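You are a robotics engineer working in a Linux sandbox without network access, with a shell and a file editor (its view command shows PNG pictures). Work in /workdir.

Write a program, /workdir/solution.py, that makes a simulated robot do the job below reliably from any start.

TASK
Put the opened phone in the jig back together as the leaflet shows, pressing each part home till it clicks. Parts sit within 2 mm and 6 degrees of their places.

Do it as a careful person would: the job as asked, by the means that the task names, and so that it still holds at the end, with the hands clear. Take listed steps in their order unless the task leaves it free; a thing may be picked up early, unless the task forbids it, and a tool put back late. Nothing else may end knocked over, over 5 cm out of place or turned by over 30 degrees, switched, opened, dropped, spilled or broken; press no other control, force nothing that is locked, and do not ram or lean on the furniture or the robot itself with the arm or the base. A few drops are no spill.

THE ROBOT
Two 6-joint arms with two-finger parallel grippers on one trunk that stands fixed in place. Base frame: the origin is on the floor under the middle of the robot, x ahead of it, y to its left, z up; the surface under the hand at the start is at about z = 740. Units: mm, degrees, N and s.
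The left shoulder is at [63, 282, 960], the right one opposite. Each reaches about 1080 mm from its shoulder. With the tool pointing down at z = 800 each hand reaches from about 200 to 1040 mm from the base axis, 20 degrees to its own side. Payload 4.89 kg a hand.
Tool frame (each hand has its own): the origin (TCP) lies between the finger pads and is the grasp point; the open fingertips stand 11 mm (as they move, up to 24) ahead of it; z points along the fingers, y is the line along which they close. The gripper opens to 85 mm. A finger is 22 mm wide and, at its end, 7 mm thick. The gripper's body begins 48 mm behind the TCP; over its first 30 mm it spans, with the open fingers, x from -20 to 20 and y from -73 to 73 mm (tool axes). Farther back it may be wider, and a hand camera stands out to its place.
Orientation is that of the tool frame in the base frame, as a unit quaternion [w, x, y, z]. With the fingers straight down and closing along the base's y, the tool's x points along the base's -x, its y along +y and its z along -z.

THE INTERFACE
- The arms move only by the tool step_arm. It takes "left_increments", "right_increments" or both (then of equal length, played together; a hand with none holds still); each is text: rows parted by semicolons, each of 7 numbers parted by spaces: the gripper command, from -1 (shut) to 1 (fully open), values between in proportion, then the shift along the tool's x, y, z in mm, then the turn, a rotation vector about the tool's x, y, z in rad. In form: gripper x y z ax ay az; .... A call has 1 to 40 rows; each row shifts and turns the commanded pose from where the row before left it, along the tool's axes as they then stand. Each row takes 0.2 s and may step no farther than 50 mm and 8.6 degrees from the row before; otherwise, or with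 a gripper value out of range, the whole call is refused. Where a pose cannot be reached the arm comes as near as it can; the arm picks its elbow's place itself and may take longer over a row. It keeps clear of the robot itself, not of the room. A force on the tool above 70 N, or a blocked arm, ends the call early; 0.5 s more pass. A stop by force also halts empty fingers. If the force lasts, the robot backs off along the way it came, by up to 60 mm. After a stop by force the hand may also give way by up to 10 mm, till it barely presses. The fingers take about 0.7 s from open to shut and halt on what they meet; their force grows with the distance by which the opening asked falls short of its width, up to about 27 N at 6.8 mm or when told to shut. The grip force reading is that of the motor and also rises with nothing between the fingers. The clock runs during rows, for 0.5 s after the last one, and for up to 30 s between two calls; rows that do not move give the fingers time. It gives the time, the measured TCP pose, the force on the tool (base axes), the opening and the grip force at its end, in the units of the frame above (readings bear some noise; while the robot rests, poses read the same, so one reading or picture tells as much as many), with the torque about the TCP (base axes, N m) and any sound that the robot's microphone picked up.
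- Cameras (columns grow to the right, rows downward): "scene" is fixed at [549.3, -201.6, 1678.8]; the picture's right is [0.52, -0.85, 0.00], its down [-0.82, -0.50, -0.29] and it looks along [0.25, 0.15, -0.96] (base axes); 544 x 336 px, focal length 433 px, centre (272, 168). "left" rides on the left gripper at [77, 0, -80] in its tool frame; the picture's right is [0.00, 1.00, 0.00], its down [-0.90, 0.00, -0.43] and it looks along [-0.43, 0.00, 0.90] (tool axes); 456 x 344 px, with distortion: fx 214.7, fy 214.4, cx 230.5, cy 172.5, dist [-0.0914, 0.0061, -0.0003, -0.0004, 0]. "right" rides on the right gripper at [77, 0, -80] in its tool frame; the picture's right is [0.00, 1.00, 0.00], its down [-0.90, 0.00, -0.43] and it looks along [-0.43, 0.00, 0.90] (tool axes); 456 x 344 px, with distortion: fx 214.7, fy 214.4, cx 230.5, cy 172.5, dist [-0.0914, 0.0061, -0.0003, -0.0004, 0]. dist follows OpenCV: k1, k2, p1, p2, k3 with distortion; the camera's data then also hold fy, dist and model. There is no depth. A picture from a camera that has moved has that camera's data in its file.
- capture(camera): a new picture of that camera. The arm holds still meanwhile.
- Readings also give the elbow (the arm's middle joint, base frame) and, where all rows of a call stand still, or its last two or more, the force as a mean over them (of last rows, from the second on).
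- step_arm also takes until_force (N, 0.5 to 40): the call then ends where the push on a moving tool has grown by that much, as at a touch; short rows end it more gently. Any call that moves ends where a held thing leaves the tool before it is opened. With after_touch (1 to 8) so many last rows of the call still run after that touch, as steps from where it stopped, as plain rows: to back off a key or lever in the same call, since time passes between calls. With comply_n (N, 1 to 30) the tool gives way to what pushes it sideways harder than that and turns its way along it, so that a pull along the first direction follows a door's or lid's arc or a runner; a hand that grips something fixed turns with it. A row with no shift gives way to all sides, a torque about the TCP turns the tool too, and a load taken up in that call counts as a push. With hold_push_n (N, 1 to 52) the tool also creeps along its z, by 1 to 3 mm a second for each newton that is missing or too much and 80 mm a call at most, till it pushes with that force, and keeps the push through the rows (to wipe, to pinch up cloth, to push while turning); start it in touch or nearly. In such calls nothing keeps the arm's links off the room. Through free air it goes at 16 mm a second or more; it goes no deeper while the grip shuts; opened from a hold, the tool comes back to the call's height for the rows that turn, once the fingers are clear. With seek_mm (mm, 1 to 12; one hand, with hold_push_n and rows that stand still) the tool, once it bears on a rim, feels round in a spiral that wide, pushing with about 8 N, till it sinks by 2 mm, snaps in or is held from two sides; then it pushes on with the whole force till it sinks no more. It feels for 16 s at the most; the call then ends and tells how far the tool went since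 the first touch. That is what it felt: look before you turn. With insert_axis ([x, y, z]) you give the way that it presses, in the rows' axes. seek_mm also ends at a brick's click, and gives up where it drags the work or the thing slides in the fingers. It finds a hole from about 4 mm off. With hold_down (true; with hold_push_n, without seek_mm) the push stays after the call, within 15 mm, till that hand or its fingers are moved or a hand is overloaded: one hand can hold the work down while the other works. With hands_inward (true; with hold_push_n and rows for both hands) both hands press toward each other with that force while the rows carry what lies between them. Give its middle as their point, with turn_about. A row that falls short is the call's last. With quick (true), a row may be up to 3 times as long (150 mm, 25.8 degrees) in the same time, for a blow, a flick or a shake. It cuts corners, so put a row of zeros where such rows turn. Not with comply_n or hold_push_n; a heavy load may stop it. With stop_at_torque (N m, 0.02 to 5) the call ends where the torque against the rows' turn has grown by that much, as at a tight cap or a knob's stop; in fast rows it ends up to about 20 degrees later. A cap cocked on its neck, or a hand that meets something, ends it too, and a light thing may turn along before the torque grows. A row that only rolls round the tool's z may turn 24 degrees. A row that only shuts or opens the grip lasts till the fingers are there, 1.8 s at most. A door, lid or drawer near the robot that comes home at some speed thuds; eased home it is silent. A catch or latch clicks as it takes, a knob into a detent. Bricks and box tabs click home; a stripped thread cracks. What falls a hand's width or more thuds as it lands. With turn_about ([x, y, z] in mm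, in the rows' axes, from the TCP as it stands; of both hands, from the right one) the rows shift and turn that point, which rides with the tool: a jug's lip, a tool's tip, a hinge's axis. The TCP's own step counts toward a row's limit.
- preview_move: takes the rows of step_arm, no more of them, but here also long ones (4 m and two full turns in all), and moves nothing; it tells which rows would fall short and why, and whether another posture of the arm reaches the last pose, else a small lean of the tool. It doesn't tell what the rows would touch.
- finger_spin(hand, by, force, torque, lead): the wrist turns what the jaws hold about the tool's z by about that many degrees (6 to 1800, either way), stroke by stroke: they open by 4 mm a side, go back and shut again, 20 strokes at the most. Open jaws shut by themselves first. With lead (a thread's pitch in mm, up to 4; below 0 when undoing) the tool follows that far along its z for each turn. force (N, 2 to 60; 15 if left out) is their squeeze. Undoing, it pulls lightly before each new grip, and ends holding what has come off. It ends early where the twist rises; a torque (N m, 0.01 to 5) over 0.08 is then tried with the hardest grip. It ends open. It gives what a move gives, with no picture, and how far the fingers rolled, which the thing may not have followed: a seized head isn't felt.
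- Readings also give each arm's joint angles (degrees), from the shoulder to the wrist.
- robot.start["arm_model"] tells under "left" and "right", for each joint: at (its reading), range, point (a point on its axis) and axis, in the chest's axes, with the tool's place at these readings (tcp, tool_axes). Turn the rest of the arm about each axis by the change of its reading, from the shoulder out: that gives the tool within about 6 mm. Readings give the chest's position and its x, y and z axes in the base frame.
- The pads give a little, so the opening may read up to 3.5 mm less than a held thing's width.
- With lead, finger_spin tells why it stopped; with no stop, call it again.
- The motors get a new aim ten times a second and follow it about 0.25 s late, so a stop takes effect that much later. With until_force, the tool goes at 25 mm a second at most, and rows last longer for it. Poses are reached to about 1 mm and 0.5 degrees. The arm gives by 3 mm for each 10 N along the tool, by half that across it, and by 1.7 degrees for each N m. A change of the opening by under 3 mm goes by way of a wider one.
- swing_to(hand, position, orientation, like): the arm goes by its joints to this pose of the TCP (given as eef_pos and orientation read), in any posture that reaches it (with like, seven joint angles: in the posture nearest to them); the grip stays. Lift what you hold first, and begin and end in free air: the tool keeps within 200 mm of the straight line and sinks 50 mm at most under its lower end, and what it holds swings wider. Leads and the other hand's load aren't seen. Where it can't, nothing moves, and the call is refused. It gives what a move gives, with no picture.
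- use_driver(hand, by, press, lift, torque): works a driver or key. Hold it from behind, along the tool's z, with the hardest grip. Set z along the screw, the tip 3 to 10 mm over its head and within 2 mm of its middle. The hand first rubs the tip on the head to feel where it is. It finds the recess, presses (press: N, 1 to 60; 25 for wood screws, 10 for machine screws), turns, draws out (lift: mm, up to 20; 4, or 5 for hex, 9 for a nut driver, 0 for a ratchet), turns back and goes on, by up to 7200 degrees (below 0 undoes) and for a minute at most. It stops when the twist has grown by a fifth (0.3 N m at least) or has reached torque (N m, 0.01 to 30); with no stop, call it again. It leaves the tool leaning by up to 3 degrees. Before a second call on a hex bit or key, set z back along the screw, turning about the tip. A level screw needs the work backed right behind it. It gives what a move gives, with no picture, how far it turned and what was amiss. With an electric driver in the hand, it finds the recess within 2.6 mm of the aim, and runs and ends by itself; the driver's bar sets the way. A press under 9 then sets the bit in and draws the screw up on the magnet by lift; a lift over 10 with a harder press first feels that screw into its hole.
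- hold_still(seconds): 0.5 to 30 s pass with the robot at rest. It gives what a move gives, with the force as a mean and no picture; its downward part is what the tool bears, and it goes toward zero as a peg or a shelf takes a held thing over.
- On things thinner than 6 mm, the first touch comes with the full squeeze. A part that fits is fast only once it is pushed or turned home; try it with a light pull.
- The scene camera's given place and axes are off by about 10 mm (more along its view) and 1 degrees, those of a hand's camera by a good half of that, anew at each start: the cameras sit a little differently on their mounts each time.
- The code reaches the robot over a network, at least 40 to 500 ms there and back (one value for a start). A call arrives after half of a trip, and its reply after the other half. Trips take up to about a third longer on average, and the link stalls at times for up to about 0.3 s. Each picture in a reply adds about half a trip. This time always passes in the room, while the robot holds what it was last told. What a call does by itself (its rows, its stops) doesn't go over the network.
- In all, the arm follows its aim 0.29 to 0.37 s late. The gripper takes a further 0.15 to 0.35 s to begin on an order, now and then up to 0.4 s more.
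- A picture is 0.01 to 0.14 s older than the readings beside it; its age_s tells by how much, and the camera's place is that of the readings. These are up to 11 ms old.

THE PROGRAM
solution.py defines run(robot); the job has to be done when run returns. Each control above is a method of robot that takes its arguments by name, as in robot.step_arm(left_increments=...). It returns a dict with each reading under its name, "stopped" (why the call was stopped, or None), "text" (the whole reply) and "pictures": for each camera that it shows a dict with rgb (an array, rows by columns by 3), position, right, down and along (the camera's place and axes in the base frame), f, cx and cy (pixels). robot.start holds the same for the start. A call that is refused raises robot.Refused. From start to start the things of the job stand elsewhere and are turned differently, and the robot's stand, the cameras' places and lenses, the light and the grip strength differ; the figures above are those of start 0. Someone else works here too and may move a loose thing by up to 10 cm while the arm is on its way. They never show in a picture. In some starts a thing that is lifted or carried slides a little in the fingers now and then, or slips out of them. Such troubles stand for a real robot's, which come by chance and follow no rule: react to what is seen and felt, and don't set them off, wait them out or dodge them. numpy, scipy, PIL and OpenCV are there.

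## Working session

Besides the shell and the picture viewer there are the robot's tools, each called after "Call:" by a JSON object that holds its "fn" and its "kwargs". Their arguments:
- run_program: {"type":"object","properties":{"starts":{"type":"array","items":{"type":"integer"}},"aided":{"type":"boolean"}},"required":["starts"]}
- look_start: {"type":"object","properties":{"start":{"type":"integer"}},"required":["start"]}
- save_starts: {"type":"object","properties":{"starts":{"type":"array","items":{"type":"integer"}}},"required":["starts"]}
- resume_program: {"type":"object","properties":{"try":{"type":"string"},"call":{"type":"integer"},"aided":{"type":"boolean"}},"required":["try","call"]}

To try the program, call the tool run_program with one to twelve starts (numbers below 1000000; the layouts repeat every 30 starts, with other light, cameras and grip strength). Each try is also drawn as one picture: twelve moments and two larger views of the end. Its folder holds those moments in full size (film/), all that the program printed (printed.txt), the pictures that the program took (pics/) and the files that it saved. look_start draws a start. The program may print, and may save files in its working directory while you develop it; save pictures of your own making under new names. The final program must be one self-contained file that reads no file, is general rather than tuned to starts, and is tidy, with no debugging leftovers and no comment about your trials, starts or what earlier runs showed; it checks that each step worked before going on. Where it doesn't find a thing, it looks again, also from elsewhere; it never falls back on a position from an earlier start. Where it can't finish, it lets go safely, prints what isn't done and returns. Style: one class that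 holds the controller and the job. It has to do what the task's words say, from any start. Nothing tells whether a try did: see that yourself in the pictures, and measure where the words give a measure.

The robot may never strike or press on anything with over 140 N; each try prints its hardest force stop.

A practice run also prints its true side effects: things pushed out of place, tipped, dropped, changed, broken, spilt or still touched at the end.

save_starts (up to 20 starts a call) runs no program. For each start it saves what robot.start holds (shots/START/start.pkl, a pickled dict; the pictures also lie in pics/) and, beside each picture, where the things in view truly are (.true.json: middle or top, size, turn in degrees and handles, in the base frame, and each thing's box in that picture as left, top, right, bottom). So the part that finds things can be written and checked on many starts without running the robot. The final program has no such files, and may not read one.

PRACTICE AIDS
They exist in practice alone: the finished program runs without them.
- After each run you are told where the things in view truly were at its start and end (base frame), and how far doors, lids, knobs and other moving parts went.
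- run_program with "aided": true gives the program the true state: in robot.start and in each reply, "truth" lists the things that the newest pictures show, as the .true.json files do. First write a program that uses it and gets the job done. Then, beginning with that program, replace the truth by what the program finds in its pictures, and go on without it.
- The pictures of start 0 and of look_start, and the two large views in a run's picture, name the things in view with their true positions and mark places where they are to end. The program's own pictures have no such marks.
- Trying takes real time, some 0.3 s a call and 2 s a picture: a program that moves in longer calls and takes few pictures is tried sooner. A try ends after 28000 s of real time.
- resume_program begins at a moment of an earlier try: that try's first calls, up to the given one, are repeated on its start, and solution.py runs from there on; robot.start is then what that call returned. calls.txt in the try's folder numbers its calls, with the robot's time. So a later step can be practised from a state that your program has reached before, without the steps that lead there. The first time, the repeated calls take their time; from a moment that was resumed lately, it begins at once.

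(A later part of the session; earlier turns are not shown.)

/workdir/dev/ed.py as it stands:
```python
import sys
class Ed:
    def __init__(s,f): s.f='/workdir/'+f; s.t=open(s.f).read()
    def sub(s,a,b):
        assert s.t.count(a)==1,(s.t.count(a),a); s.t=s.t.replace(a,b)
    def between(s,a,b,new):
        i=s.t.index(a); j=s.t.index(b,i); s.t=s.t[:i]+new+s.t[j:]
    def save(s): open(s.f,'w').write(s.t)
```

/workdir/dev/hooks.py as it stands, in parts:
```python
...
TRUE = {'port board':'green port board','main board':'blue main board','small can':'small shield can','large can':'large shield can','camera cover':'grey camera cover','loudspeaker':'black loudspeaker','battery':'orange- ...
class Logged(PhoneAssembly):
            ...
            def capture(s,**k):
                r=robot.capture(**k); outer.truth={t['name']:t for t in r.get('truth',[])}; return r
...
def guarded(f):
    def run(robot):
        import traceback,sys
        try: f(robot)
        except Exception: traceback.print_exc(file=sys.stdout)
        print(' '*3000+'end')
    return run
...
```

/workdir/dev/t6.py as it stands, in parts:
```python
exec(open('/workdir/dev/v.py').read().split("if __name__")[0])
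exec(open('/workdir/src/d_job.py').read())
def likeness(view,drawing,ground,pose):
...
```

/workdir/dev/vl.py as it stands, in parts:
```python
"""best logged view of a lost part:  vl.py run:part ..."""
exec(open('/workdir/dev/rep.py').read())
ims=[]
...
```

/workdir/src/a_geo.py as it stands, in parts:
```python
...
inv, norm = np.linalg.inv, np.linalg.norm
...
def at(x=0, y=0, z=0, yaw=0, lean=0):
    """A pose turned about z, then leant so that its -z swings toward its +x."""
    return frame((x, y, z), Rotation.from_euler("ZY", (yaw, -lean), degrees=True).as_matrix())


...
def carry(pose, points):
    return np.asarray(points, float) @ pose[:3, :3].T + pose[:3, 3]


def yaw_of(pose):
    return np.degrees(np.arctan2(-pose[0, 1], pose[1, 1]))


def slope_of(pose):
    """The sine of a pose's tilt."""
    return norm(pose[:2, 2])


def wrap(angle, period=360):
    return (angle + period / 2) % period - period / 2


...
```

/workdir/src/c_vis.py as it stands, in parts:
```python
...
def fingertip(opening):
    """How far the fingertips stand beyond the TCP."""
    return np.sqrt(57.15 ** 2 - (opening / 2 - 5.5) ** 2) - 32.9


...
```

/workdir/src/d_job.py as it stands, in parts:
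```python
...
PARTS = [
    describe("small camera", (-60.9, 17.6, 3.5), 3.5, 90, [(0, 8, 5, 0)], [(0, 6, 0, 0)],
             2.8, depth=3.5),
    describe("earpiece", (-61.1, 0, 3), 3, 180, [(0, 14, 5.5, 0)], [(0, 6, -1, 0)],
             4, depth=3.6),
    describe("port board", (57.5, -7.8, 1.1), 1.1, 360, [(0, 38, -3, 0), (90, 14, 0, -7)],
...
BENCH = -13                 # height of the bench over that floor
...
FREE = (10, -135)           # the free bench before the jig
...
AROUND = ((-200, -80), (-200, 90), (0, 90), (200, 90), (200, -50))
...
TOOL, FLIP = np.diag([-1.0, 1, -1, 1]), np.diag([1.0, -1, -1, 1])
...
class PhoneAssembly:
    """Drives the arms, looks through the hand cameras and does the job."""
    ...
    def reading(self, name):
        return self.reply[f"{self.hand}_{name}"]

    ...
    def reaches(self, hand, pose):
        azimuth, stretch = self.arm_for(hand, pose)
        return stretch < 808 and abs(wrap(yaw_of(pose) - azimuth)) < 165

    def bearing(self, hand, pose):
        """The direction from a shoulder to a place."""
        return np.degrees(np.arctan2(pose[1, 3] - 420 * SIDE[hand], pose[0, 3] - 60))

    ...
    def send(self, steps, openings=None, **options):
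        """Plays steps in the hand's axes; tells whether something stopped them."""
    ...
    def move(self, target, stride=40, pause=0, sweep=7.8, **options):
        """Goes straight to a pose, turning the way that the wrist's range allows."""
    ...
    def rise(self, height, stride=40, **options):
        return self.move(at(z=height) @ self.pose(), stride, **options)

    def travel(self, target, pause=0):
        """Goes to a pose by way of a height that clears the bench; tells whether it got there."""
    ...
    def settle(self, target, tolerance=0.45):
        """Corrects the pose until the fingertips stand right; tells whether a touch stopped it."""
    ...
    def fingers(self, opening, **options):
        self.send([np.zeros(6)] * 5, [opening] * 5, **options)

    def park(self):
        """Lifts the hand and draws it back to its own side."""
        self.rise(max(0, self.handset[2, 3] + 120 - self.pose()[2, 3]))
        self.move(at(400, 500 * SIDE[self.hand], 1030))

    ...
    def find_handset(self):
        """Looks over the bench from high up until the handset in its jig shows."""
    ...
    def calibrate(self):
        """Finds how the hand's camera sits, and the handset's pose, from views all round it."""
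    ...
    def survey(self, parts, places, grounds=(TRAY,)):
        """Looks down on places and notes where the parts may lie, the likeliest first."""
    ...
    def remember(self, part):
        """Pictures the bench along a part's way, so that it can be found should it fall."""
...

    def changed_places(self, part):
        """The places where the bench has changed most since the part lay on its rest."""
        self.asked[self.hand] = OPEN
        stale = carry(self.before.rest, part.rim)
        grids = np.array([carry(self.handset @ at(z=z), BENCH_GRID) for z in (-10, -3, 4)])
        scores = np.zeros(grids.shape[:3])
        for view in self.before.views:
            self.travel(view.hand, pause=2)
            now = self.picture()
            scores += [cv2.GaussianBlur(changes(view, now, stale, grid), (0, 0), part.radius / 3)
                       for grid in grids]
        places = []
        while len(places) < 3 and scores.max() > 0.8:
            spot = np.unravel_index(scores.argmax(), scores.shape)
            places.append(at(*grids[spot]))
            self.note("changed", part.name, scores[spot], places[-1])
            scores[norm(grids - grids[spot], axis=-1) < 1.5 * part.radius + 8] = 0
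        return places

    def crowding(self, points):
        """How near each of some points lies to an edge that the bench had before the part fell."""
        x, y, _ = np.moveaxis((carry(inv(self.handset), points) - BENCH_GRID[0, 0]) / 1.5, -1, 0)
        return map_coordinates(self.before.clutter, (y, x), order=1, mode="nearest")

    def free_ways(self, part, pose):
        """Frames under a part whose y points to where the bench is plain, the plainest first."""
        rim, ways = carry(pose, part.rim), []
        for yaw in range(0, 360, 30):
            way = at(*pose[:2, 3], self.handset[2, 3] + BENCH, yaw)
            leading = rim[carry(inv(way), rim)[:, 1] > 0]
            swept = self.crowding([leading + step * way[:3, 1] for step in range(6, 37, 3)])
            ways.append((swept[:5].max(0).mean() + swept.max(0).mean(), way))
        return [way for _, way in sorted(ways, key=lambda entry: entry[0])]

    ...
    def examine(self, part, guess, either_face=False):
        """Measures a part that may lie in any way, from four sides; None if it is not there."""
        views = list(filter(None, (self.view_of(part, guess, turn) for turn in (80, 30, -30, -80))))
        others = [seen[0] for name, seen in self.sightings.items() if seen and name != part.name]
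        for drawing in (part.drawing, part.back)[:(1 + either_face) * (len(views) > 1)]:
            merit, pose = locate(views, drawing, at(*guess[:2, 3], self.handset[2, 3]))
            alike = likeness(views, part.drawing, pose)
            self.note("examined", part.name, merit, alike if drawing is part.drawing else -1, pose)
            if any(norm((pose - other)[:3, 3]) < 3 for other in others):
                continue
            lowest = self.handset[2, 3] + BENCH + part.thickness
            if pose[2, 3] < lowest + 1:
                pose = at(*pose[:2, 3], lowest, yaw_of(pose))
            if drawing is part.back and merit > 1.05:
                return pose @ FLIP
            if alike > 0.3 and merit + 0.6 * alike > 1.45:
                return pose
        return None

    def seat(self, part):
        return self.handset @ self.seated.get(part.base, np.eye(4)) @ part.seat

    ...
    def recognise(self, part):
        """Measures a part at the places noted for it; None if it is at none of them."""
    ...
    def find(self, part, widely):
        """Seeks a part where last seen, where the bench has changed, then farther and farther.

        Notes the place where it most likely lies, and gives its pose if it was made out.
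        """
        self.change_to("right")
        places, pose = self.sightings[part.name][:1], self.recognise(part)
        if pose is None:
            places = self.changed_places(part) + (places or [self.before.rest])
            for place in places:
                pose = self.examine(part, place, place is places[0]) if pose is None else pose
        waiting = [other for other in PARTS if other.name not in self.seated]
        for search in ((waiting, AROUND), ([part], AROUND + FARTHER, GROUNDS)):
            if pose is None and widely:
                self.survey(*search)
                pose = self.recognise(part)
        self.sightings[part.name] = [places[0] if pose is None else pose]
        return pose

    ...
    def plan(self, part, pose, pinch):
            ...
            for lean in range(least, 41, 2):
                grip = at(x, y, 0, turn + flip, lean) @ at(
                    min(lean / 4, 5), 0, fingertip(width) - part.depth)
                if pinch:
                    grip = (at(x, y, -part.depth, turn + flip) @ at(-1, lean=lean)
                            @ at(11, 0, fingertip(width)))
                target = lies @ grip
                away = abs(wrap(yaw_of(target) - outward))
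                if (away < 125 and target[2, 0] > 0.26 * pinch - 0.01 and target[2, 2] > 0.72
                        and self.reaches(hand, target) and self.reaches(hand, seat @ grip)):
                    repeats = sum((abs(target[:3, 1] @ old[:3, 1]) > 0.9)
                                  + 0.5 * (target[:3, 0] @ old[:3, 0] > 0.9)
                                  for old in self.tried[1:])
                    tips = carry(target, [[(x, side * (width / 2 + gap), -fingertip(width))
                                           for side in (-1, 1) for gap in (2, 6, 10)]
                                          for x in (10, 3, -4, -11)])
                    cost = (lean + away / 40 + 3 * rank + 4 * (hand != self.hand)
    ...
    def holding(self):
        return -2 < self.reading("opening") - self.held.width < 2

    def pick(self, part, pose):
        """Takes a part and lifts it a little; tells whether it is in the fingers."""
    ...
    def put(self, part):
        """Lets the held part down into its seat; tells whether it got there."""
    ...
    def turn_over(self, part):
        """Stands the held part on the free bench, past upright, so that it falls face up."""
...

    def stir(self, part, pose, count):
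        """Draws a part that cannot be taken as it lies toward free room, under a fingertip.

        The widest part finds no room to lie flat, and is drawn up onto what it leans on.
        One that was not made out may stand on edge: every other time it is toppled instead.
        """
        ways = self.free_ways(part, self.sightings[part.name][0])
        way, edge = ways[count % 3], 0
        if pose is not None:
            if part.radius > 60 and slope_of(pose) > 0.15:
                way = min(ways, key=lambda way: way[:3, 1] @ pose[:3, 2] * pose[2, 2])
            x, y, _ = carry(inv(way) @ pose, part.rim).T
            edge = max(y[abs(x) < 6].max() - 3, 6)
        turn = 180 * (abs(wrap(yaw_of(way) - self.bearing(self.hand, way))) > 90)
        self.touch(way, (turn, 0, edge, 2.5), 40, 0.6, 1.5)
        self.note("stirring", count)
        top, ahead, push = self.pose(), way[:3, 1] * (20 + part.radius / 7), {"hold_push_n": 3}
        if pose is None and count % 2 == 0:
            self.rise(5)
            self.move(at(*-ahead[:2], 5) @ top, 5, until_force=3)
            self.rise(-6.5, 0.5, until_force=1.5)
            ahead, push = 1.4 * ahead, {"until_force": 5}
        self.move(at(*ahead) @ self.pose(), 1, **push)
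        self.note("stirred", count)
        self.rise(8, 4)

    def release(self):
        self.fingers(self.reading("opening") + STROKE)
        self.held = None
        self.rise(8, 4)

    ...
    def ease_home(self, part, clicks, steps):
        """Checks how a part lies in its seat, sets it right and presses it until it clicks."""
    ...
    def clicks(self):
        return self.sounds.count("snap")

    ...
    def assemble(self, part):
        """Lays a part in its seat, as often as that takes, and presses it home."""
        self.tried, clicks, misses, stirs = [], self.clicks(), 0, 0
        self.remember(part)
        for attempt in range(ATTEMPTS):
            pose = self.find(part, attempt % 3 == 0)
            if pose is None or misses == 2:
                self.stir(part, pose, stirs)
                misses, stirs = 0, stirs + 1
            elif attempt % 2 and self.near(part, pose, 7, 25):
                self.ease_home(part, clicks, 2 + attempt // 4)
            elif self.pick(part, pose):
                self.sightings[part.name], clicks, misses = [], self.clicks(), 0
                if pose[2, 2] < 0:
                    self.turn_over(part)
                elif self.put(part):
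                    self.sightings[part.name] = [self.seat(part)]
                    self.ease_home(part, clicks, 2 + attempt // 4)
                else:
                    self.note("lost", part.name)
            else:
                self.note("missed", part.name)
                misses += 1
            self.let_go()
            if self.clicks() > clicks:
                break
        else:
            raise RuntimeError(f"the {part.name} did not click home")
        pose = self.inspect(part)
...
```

View /workdir/tmp/a.png

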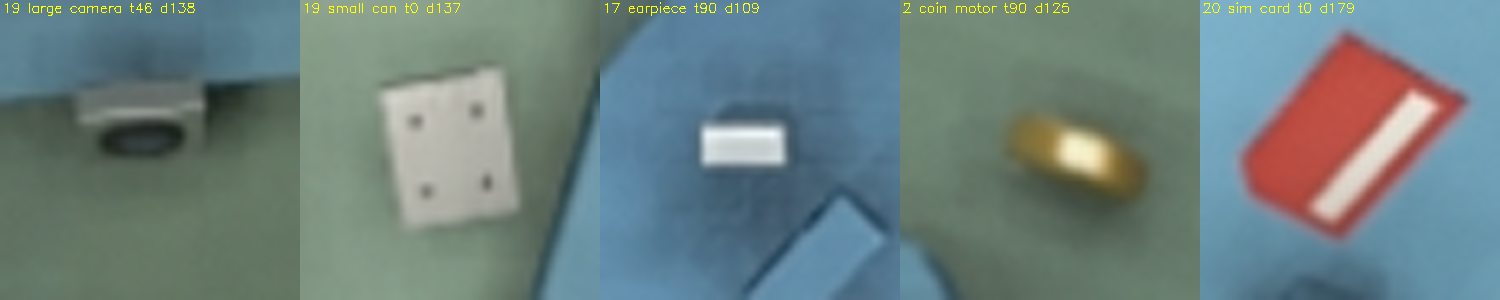

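```bash
cd /workdir && cat > tmp/e.py <<'EOF'
import sys; sys.path.insert(0,'/workdir/dev')
from ed import Ed
e=Ed('src/d_job.py')
e.sub('''        return -2 < self.reading("opening") - self.held.width < 2
''','''        return (-3.6 < self.reading("opening") - self.held.width < 2
                and self.reading("grasp_force") > 1.5)
''')
e.sub('''    def changed_places(self, part):
        """The places where the bench has changed most since the part lay on its rest."""''','''    def changed_places(self, part, last):
        """Where the bench has changed most since a part lay on its rest; near its last place first."""''')
e.sub('''        places = []
        while len(places) < 3 and scores.max() > 0.8:''','''        scores *= (scores > 0.8) * (1 + np.exp(-(norm(grids - last[:3, 3], axis=-1) / 35) ** 2))
        places = []
        while len(places) < 3 and scores.max() > 0:''')
e.sub('''        """Frames under a part whose y points to where the bench is plain, the plainest first."""
        rim, ways = carry(pose, part.rim), []
''','''        """Frames under a part whose x points to where the bench is plain, the plainest first."""
        rim, free, ways = carry(pose, part.rim), (self.handset @ at(*FREE) - pose)[:3, 3], []
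''')
e.sub('''            leading = rim[carry(inv(way), rim)[:, 1] > 0]
            swept = self.crowding([leading + step * way[:3, 1] for step in range(6, 37, 3)])
            ways.append((swept[:5].max(0).mean() + swept.max(0).mean(), way))
''','''            leading = rim[carry(inv(way), rim)[:, 0] > 0]
            swept = self.crowding([leading + step * way[:3, 0] for step in range(6, 37, 3)])
            ways.append((swept[:5].max(0).mean() + swept.max(0).mean()
                         - 0.1 * way[:3, 0] @ free / (norm(free) + 30), way))
''')
e.sub('''        places, pose = self.sightings[part.name][:1], self.recognise(part)
        if pose is None:
            places = self.changed_places(part) + (places or [self.before.rest])
''','''        places, pose = self.sightings[part.name][:1] or [self.before.rest], self.recognise(part)
        if pose is None:
            places = self.changed_places(part, places[0]) + places
''')
e.sub('''            if pose[2, 3] < lowest + 1:
                pose = at(*pose[:2, 3], lowest, yaw_of(pose))
''','''            if pose[2, 3] < lowest + 1 or part.radius * slope_of(pose) < 1.1:
                pose = at(*pose[:2, 3], max(pose[2, 3], lowest), yaw_of(pose))
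''')
e.between('    def stir(self','    def release(self','''    def feel(self, ways, least):
        """Lowers the shut fingertips on a part; gives the first of some ways that they can go."""
        self.asked[self.hand] = 0
        for way, flip, lean in product(ways, (0, 180), range(least, 41, 4)):
            hand = way @ at(z=42, yaw=flip, lean=lean) @ at(min(lean / 2, 11), 0, fingertip(0))
            if self.faces(hand) and all(self.reaches(self.hand, at(*step * way[:3, 0]) @ hand)
                                        for step in (-10, 20)):
                if self.travel(hand) and not self.settle(hand, 0.8):
                    self.rise(-42, 0.6, until_force=1.5)
                    self.note("stirring", least)
                    return way[:3, 0]
                break
        return None

    def drag(self, ways, length):
        """Draws a part along under the corner of the fingertips."""
        ahead = self.feel(ways, 20)
        if ahead is not None:
            self.send([np.zeros(6)] * 6, hold_push_n=3)
            self.move(at(*length * ahead) @ self.pose(), 1, hold_push_n=3)
            self.note("stirred", "drag")

    def topple(self, ways, room):
        """Feels for the top of a part that leans or stands on edge, and pushes it from behind."""
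        ahead = self.feel(ways, 0)
        if ahead is not None:
            self.rise(5)
            self.move(at(*-(13 + room) * ahead) @ self.pose(), 5, until_force=3)
            self.rise(-7.5, 0.5, until_force=1.5)
            self.move(at(*(12 + room) * ahead) @ self.pose(), 1.5, until_force=4)
            self.note("stirred", "topple")

    def stir(self, part, made_out, count):
        """Shifts a part that cannot be taken as it lies, or that was not made out.

        The widest part has no room to lie flat, so it is drawn up onto what it leans on.
        """
        pose = self.sightings[part.name][0]
        ways = self.free_ways(part, pose @ at(*part.pinches[0][2:]) if part.radius > 50 else pose)
        downhill = sorted(ways, key=lambda way: -way[:3, 0] @ pose[:3, 2] * pose[2, 2])
        x, y, _ = carry(inv(downhill[-1]) @ pose, part.rim).T
        high_edge = x[abs(y) < 6].max()
        if part.radius > 60 and slope_of(pose) > 0.15:
            self.drag([downhill[-1] @ at(high_edge - 6)], 30)
        elif slope_of(pose) > 0.35 and count % 3 < 2:
            self.topple(downhill[count % 3:], high_edge)
        elif not made_out and count % 2 == 0:
            self.topple(ways[count % 3:], 8)
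        else:
            self.drag(ways[count % 3:], 22)
        self.rise(8, 4)

''')
e.sub('self.stir(part, pose, stirs)','self.stir(part, pose is not None, stirs)')
e.sub('''    def bearing(self, hand, pose):''','''    def faces(self, pose):
        """Whether a hand so turned keeps its camera off the side where the leaflet stands."""
        return abs(wrap(yaw_of(pose) - yaw_of(self.handset) - 90)) < 125

    def bearing(self, hand, pose):''')
e.sub('if (away < 125 and target[2, 0]','if (self.faces(target) and target[2, 0]')
e.sub('''                self.sightings[part.name], clicks, misses = [], self.clicks(), 0
                if pose[2, 2] < 0:
                    self.turn_over(part)
                elif self.put(part):
                    self.sightings[part.name] = [self.seat(part)]
                    self.ease_home(part, clicks, 2 + attempt // 4)
                else:
                    self.note("lost", part.name)
''','''                clicks, misses = self.clicks(), 0
                if pose[2, 2] < 0:
                    self.turn_over(part)
                    self.sightings[part.name] = [at(*self.pose()[:3, 3])]
                elif self.put(part):
                    self.sightings[part.name] = [self.seat(part)]
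                    self.ease_home(part, clicks, 2 + attempt // 4)
                else:
                    self.sightings[part.name] = [at(*(self.pose() @ self.held.pose)[:3, 3])]
                    self.note("lost", part.name)
''')
e.save()
EOF
python3 tmp/e.py; grep -n "def examine" -A8 src/d_job.py; cat > dev/x11.py <<'EOF'
class Z(Logged):
    """pinch trials with thin parts on the free bench"""
    def note(self,*a): pass
    def picture(self): return PhoneAssembly.picture(self)
    def tru(self,name):
        r=self.robot.capture(camera=self.hand)
        return {t['name']:t for t in r.get('truth',[])}.get(TRUE.get(name,name))
    def run(self):
        rng=np.random.default_rng(int(abs(self.robot.start['left_eef_pos'][0])*10))
        self.hand='left'; self.park(); self.hand='right'; self.find_handset(); self.calibrate(); self.survey(PARTS,AROUND)
        for k,name in enumerate(('sim card','port board')):
            part=next(p for p in PARTS if p.name==name); self.tried=[]; self.remember(part)
            pose=self.find(part,True)
            if not self.pick(part,pose): print('no pick'); continue
            home=self.handset@at(-60+100*k,-150,BENCH+part.thickness,rng.uniform(-40,40))
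            if not self.travel(at(z=4)@home@inv(self.held.pose)): print('lost'); continue
            self.release(); pose=home
            for trial in range(22):
                pose=self.examine(part,pose,True)
                if pose is None: print('gone'); break
                flipped=pose[2,2]<0; up=pose@FLIP if flipped else pose
                lean=rng.choice([12,20,32]); push=rng.choice([2,4,8]); sq=rng.choice([4,6,8]); rank=rng.integers(2); pre=rng.choice([1.3,6])
                turn,width,x,y=part.pinches[rank]
                grips=[at(x,y,-part.depth,turn+f)@at(-1,lean=lean)@at(11,0,fingertip(width)) for f in (0,180)]
                grip=min(grips,key=lambda g:abs(wrap(yaw_of(up@g)-45+20))); target=up@grip
                self.asked['right']=width+6
                self.travel(up@at(z=9)@grip); self.settle(up@at(z=7)@grip,0.6); self.move(target,0.5,until_force=2.5)
                if pre<3: self.fingers(width+1.3,hold_push_n=push)
                else: self.fingers(width+6,hold_push_n=push)
                self.fingers(width-sq,hold_push_n=push)
                low=carry(self.pose(),(-11,0,-fingertip(self.reading('opening'))))[2]-740; g=self.reading('opening')-width,self.reading('grasp_force')
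                self.rise(8,3); f1=self.reading('grasp_force'); p=self.pose()
                if f1>1.5: self.rise(15,10); self.move(at(60)@self.pose()); f1=self.reading('grasp_force'); self.move(p)
                f2=self.reading('grasp_force'); o2=self.reading('opening')-width; t=self.tru(name)
                print('T',name[:4],int(flipped),'lean',lean,'push',push,'sq',sq,'rank',rank,'pre',pre,'low %.1f g %.1f %.1f end %.1f %.1f'%(low,*g,o2,f2),'tilt',t and t['tilt'],'z',t and t['foot_top_z'])
                if f2>1.5: self.rise(-7,2,until_force=2); self.release()
                if t: pose=at(*t['centre'])
        self.park()
run=guarded(lambda robot:Z(robot).run())
EOF
sh dev/build.sh dev/hooks.py dev/x11.py
```

```text
404:    def examine(self, part, guess, either_face=False):
405-        """Measures a part that may lie in any way, from four sides; None if it is not there."""
406-        views = list(filter(None, (self.view_of(part, guess, turn) for turn in (80, 30, -30, -80))))
407-        others = [seen[0] for name, seen in self.sightings.items() if seen and name != part.name]
408-        for drawing in (part.drawing, part.back)[:(1 + either_face) * (len(views) > 1)]:
409-            merit, pose = locate(views, drawing, at(*guess[:2, 3], self.handset[2, 3]))
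410-            alike = likeness(views, part.drawing, pose)
411-            self.note("examined", part.name, merit, alike if drawing is part.drawing else -1, pose)
412-            if any(norm((pose - other)[:3, 3]) < 3 for other in others):
```

```bash
cd /workdir; ls; ls src dev; wc -l src/*; cat dev/build.sh; cat dev/x11.py
```

```text
dev
pics
runs
shots
solution.py
src
start0
tmp
dev:
avg.py
ba.py
blk.sh
build.sh
cases.py
cfg.py
chg.py
chk.py
crop.py
d_job_v1.py
e1.py
e10.py
e2.py
e3.py
e4.py
e5.py
e6.py
e7.py
e8.py
e9.py
ed.py
ei.py
ev.py
hooks.py
lay.py
lib.py
models.py
off.py
parts0.py
phys.py
rep.py
seats.py
seek.py
show.py
sum.py
sum2.py
sum3.py
t1.py
t10.py
t11.py
t12.py
t13.py
t14.py
t15.py
t16.py
t17.py
t2.py
t3.py
t4.py
t5.py
t6.py
t7.py
t8.py
t9.py
v.py
vis.py
vl.py
x1.py
x10.py
x11.py
x2.py
x3.py
x4.py
x5.py
x6.py
x7.py
x8.py
x9.py
xbase.py

src:
a_geo.py
b_draw.py
c_vis.py
d_job.py
   89 src/a_geo.py
   65 src/b_draw.py
  283 src/c_vis.py
  757 src/d_job.py
 1194 total
cat /workdir/src/[a-d]_*.py "$@" > /workdir/solution.py
class Z(Logged):
    """pinch trials with thin parts on the free bench"""
    def note(self,*a): pass
    def picture(self): return PhoneAssembly.picture(self)
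    def tru(self,name):
        r=self.robot.capture(camera=self.hand)
        return {t['name']:t for t in r.get('truth',[])}.get(TRUE.get(name,name))
    def run(self):
        rng=np.random.default_rng(int(abs(self.robot.start['left_eef_pos'][0])*10))
        self.hand='left'; self.park(); self.hand='right'; self.find_handset(); self.calibrate(); self.survey(PARTS,AROUND)
        for k,name in enumerate(('sim card','port board')):
            part=next(p for p in PARTS if p.name==name); self.tried=[]; self.remember(part)
            pose=self.find(part,True)
            if not self.pick(part,pose): print('no pick'); continue
            home=self.handset@at(-60+100*k,-150,BENCH+part.thickness,rng.uniform(-40,40))
            if not self.travel(at(z=4)@home@inv(self.held.pose)): print('lost'); continue
            self.release(); pose=home
            for trial in range(22):
                pose=self.examine(part,pose,True)
                if pose is None: print('gone'); break
                flipped=pose[2,2]<0; up=pose@FLIP if flipped else pose
                lean=rng.choice([12,20,32]); push=rng.choice([2,4,8]); sq=rng.choice([4,6,8]); rank=rng.integers(2); pre=rng.choice([1.3,6])
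                turn,width,x,y=part.pinches[rank]
                grips=[at(x,y,-part.depth,turn+f)@at(-1,lean=lean)@at(11,0,fingertip(width)) for f in (0,180)]
                grip=min(grips,key=lambda g:abs(wrap(yaw_of(up@g)-45+20))); target=up@grip
                self.asked['right']=width+6
                self.travel(up@at(z=9)@grip); self.settle(up@at(z=7)@grip,0.6); self.move(target,0.5,until_force=2.5)
                if pre<3: self.fingers(width+1.3,hold_push_n=push)
                else: self.fingers(width+6,hold_push_n=push)
                self.fingers(width-sq,hold_push_n=push)
                low=carry(self.pose(),(-11,0,-fingertip(self.reading('opening'))))[2]-740; g=self.reading('opening')-width,self.reading('grasp_force')
                self.rise(8,3); f1=self.reading('grasp_force'); p=self.pose()
                if f1>1.5: self.rise(15,10); self.move(at(60)@self.pose()); f1=self.reading('grasp_force'); self.move(p)
                f2=self.reading('grasp_force'); o2=self.reading('opening')-width; t=self.tru(name)
                print('T',name[:4],int(flipped),'lean',lean,'push',push,'sq',sq,'rank',rank,'pre',pre,'low %.1f g %.1f %.1f end %.1f %.1f'%(low,*g,o2,f2),'tilt',t and t['tilt'],'z',t and t['foot_top_z'])
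                if f2>1.5: self.rise(-7,2,until_force=2); self.release()
                if t: pose=at(*t['centre'])
        self.park()
run=guarded(lambda robot:Z(robot).run())
```

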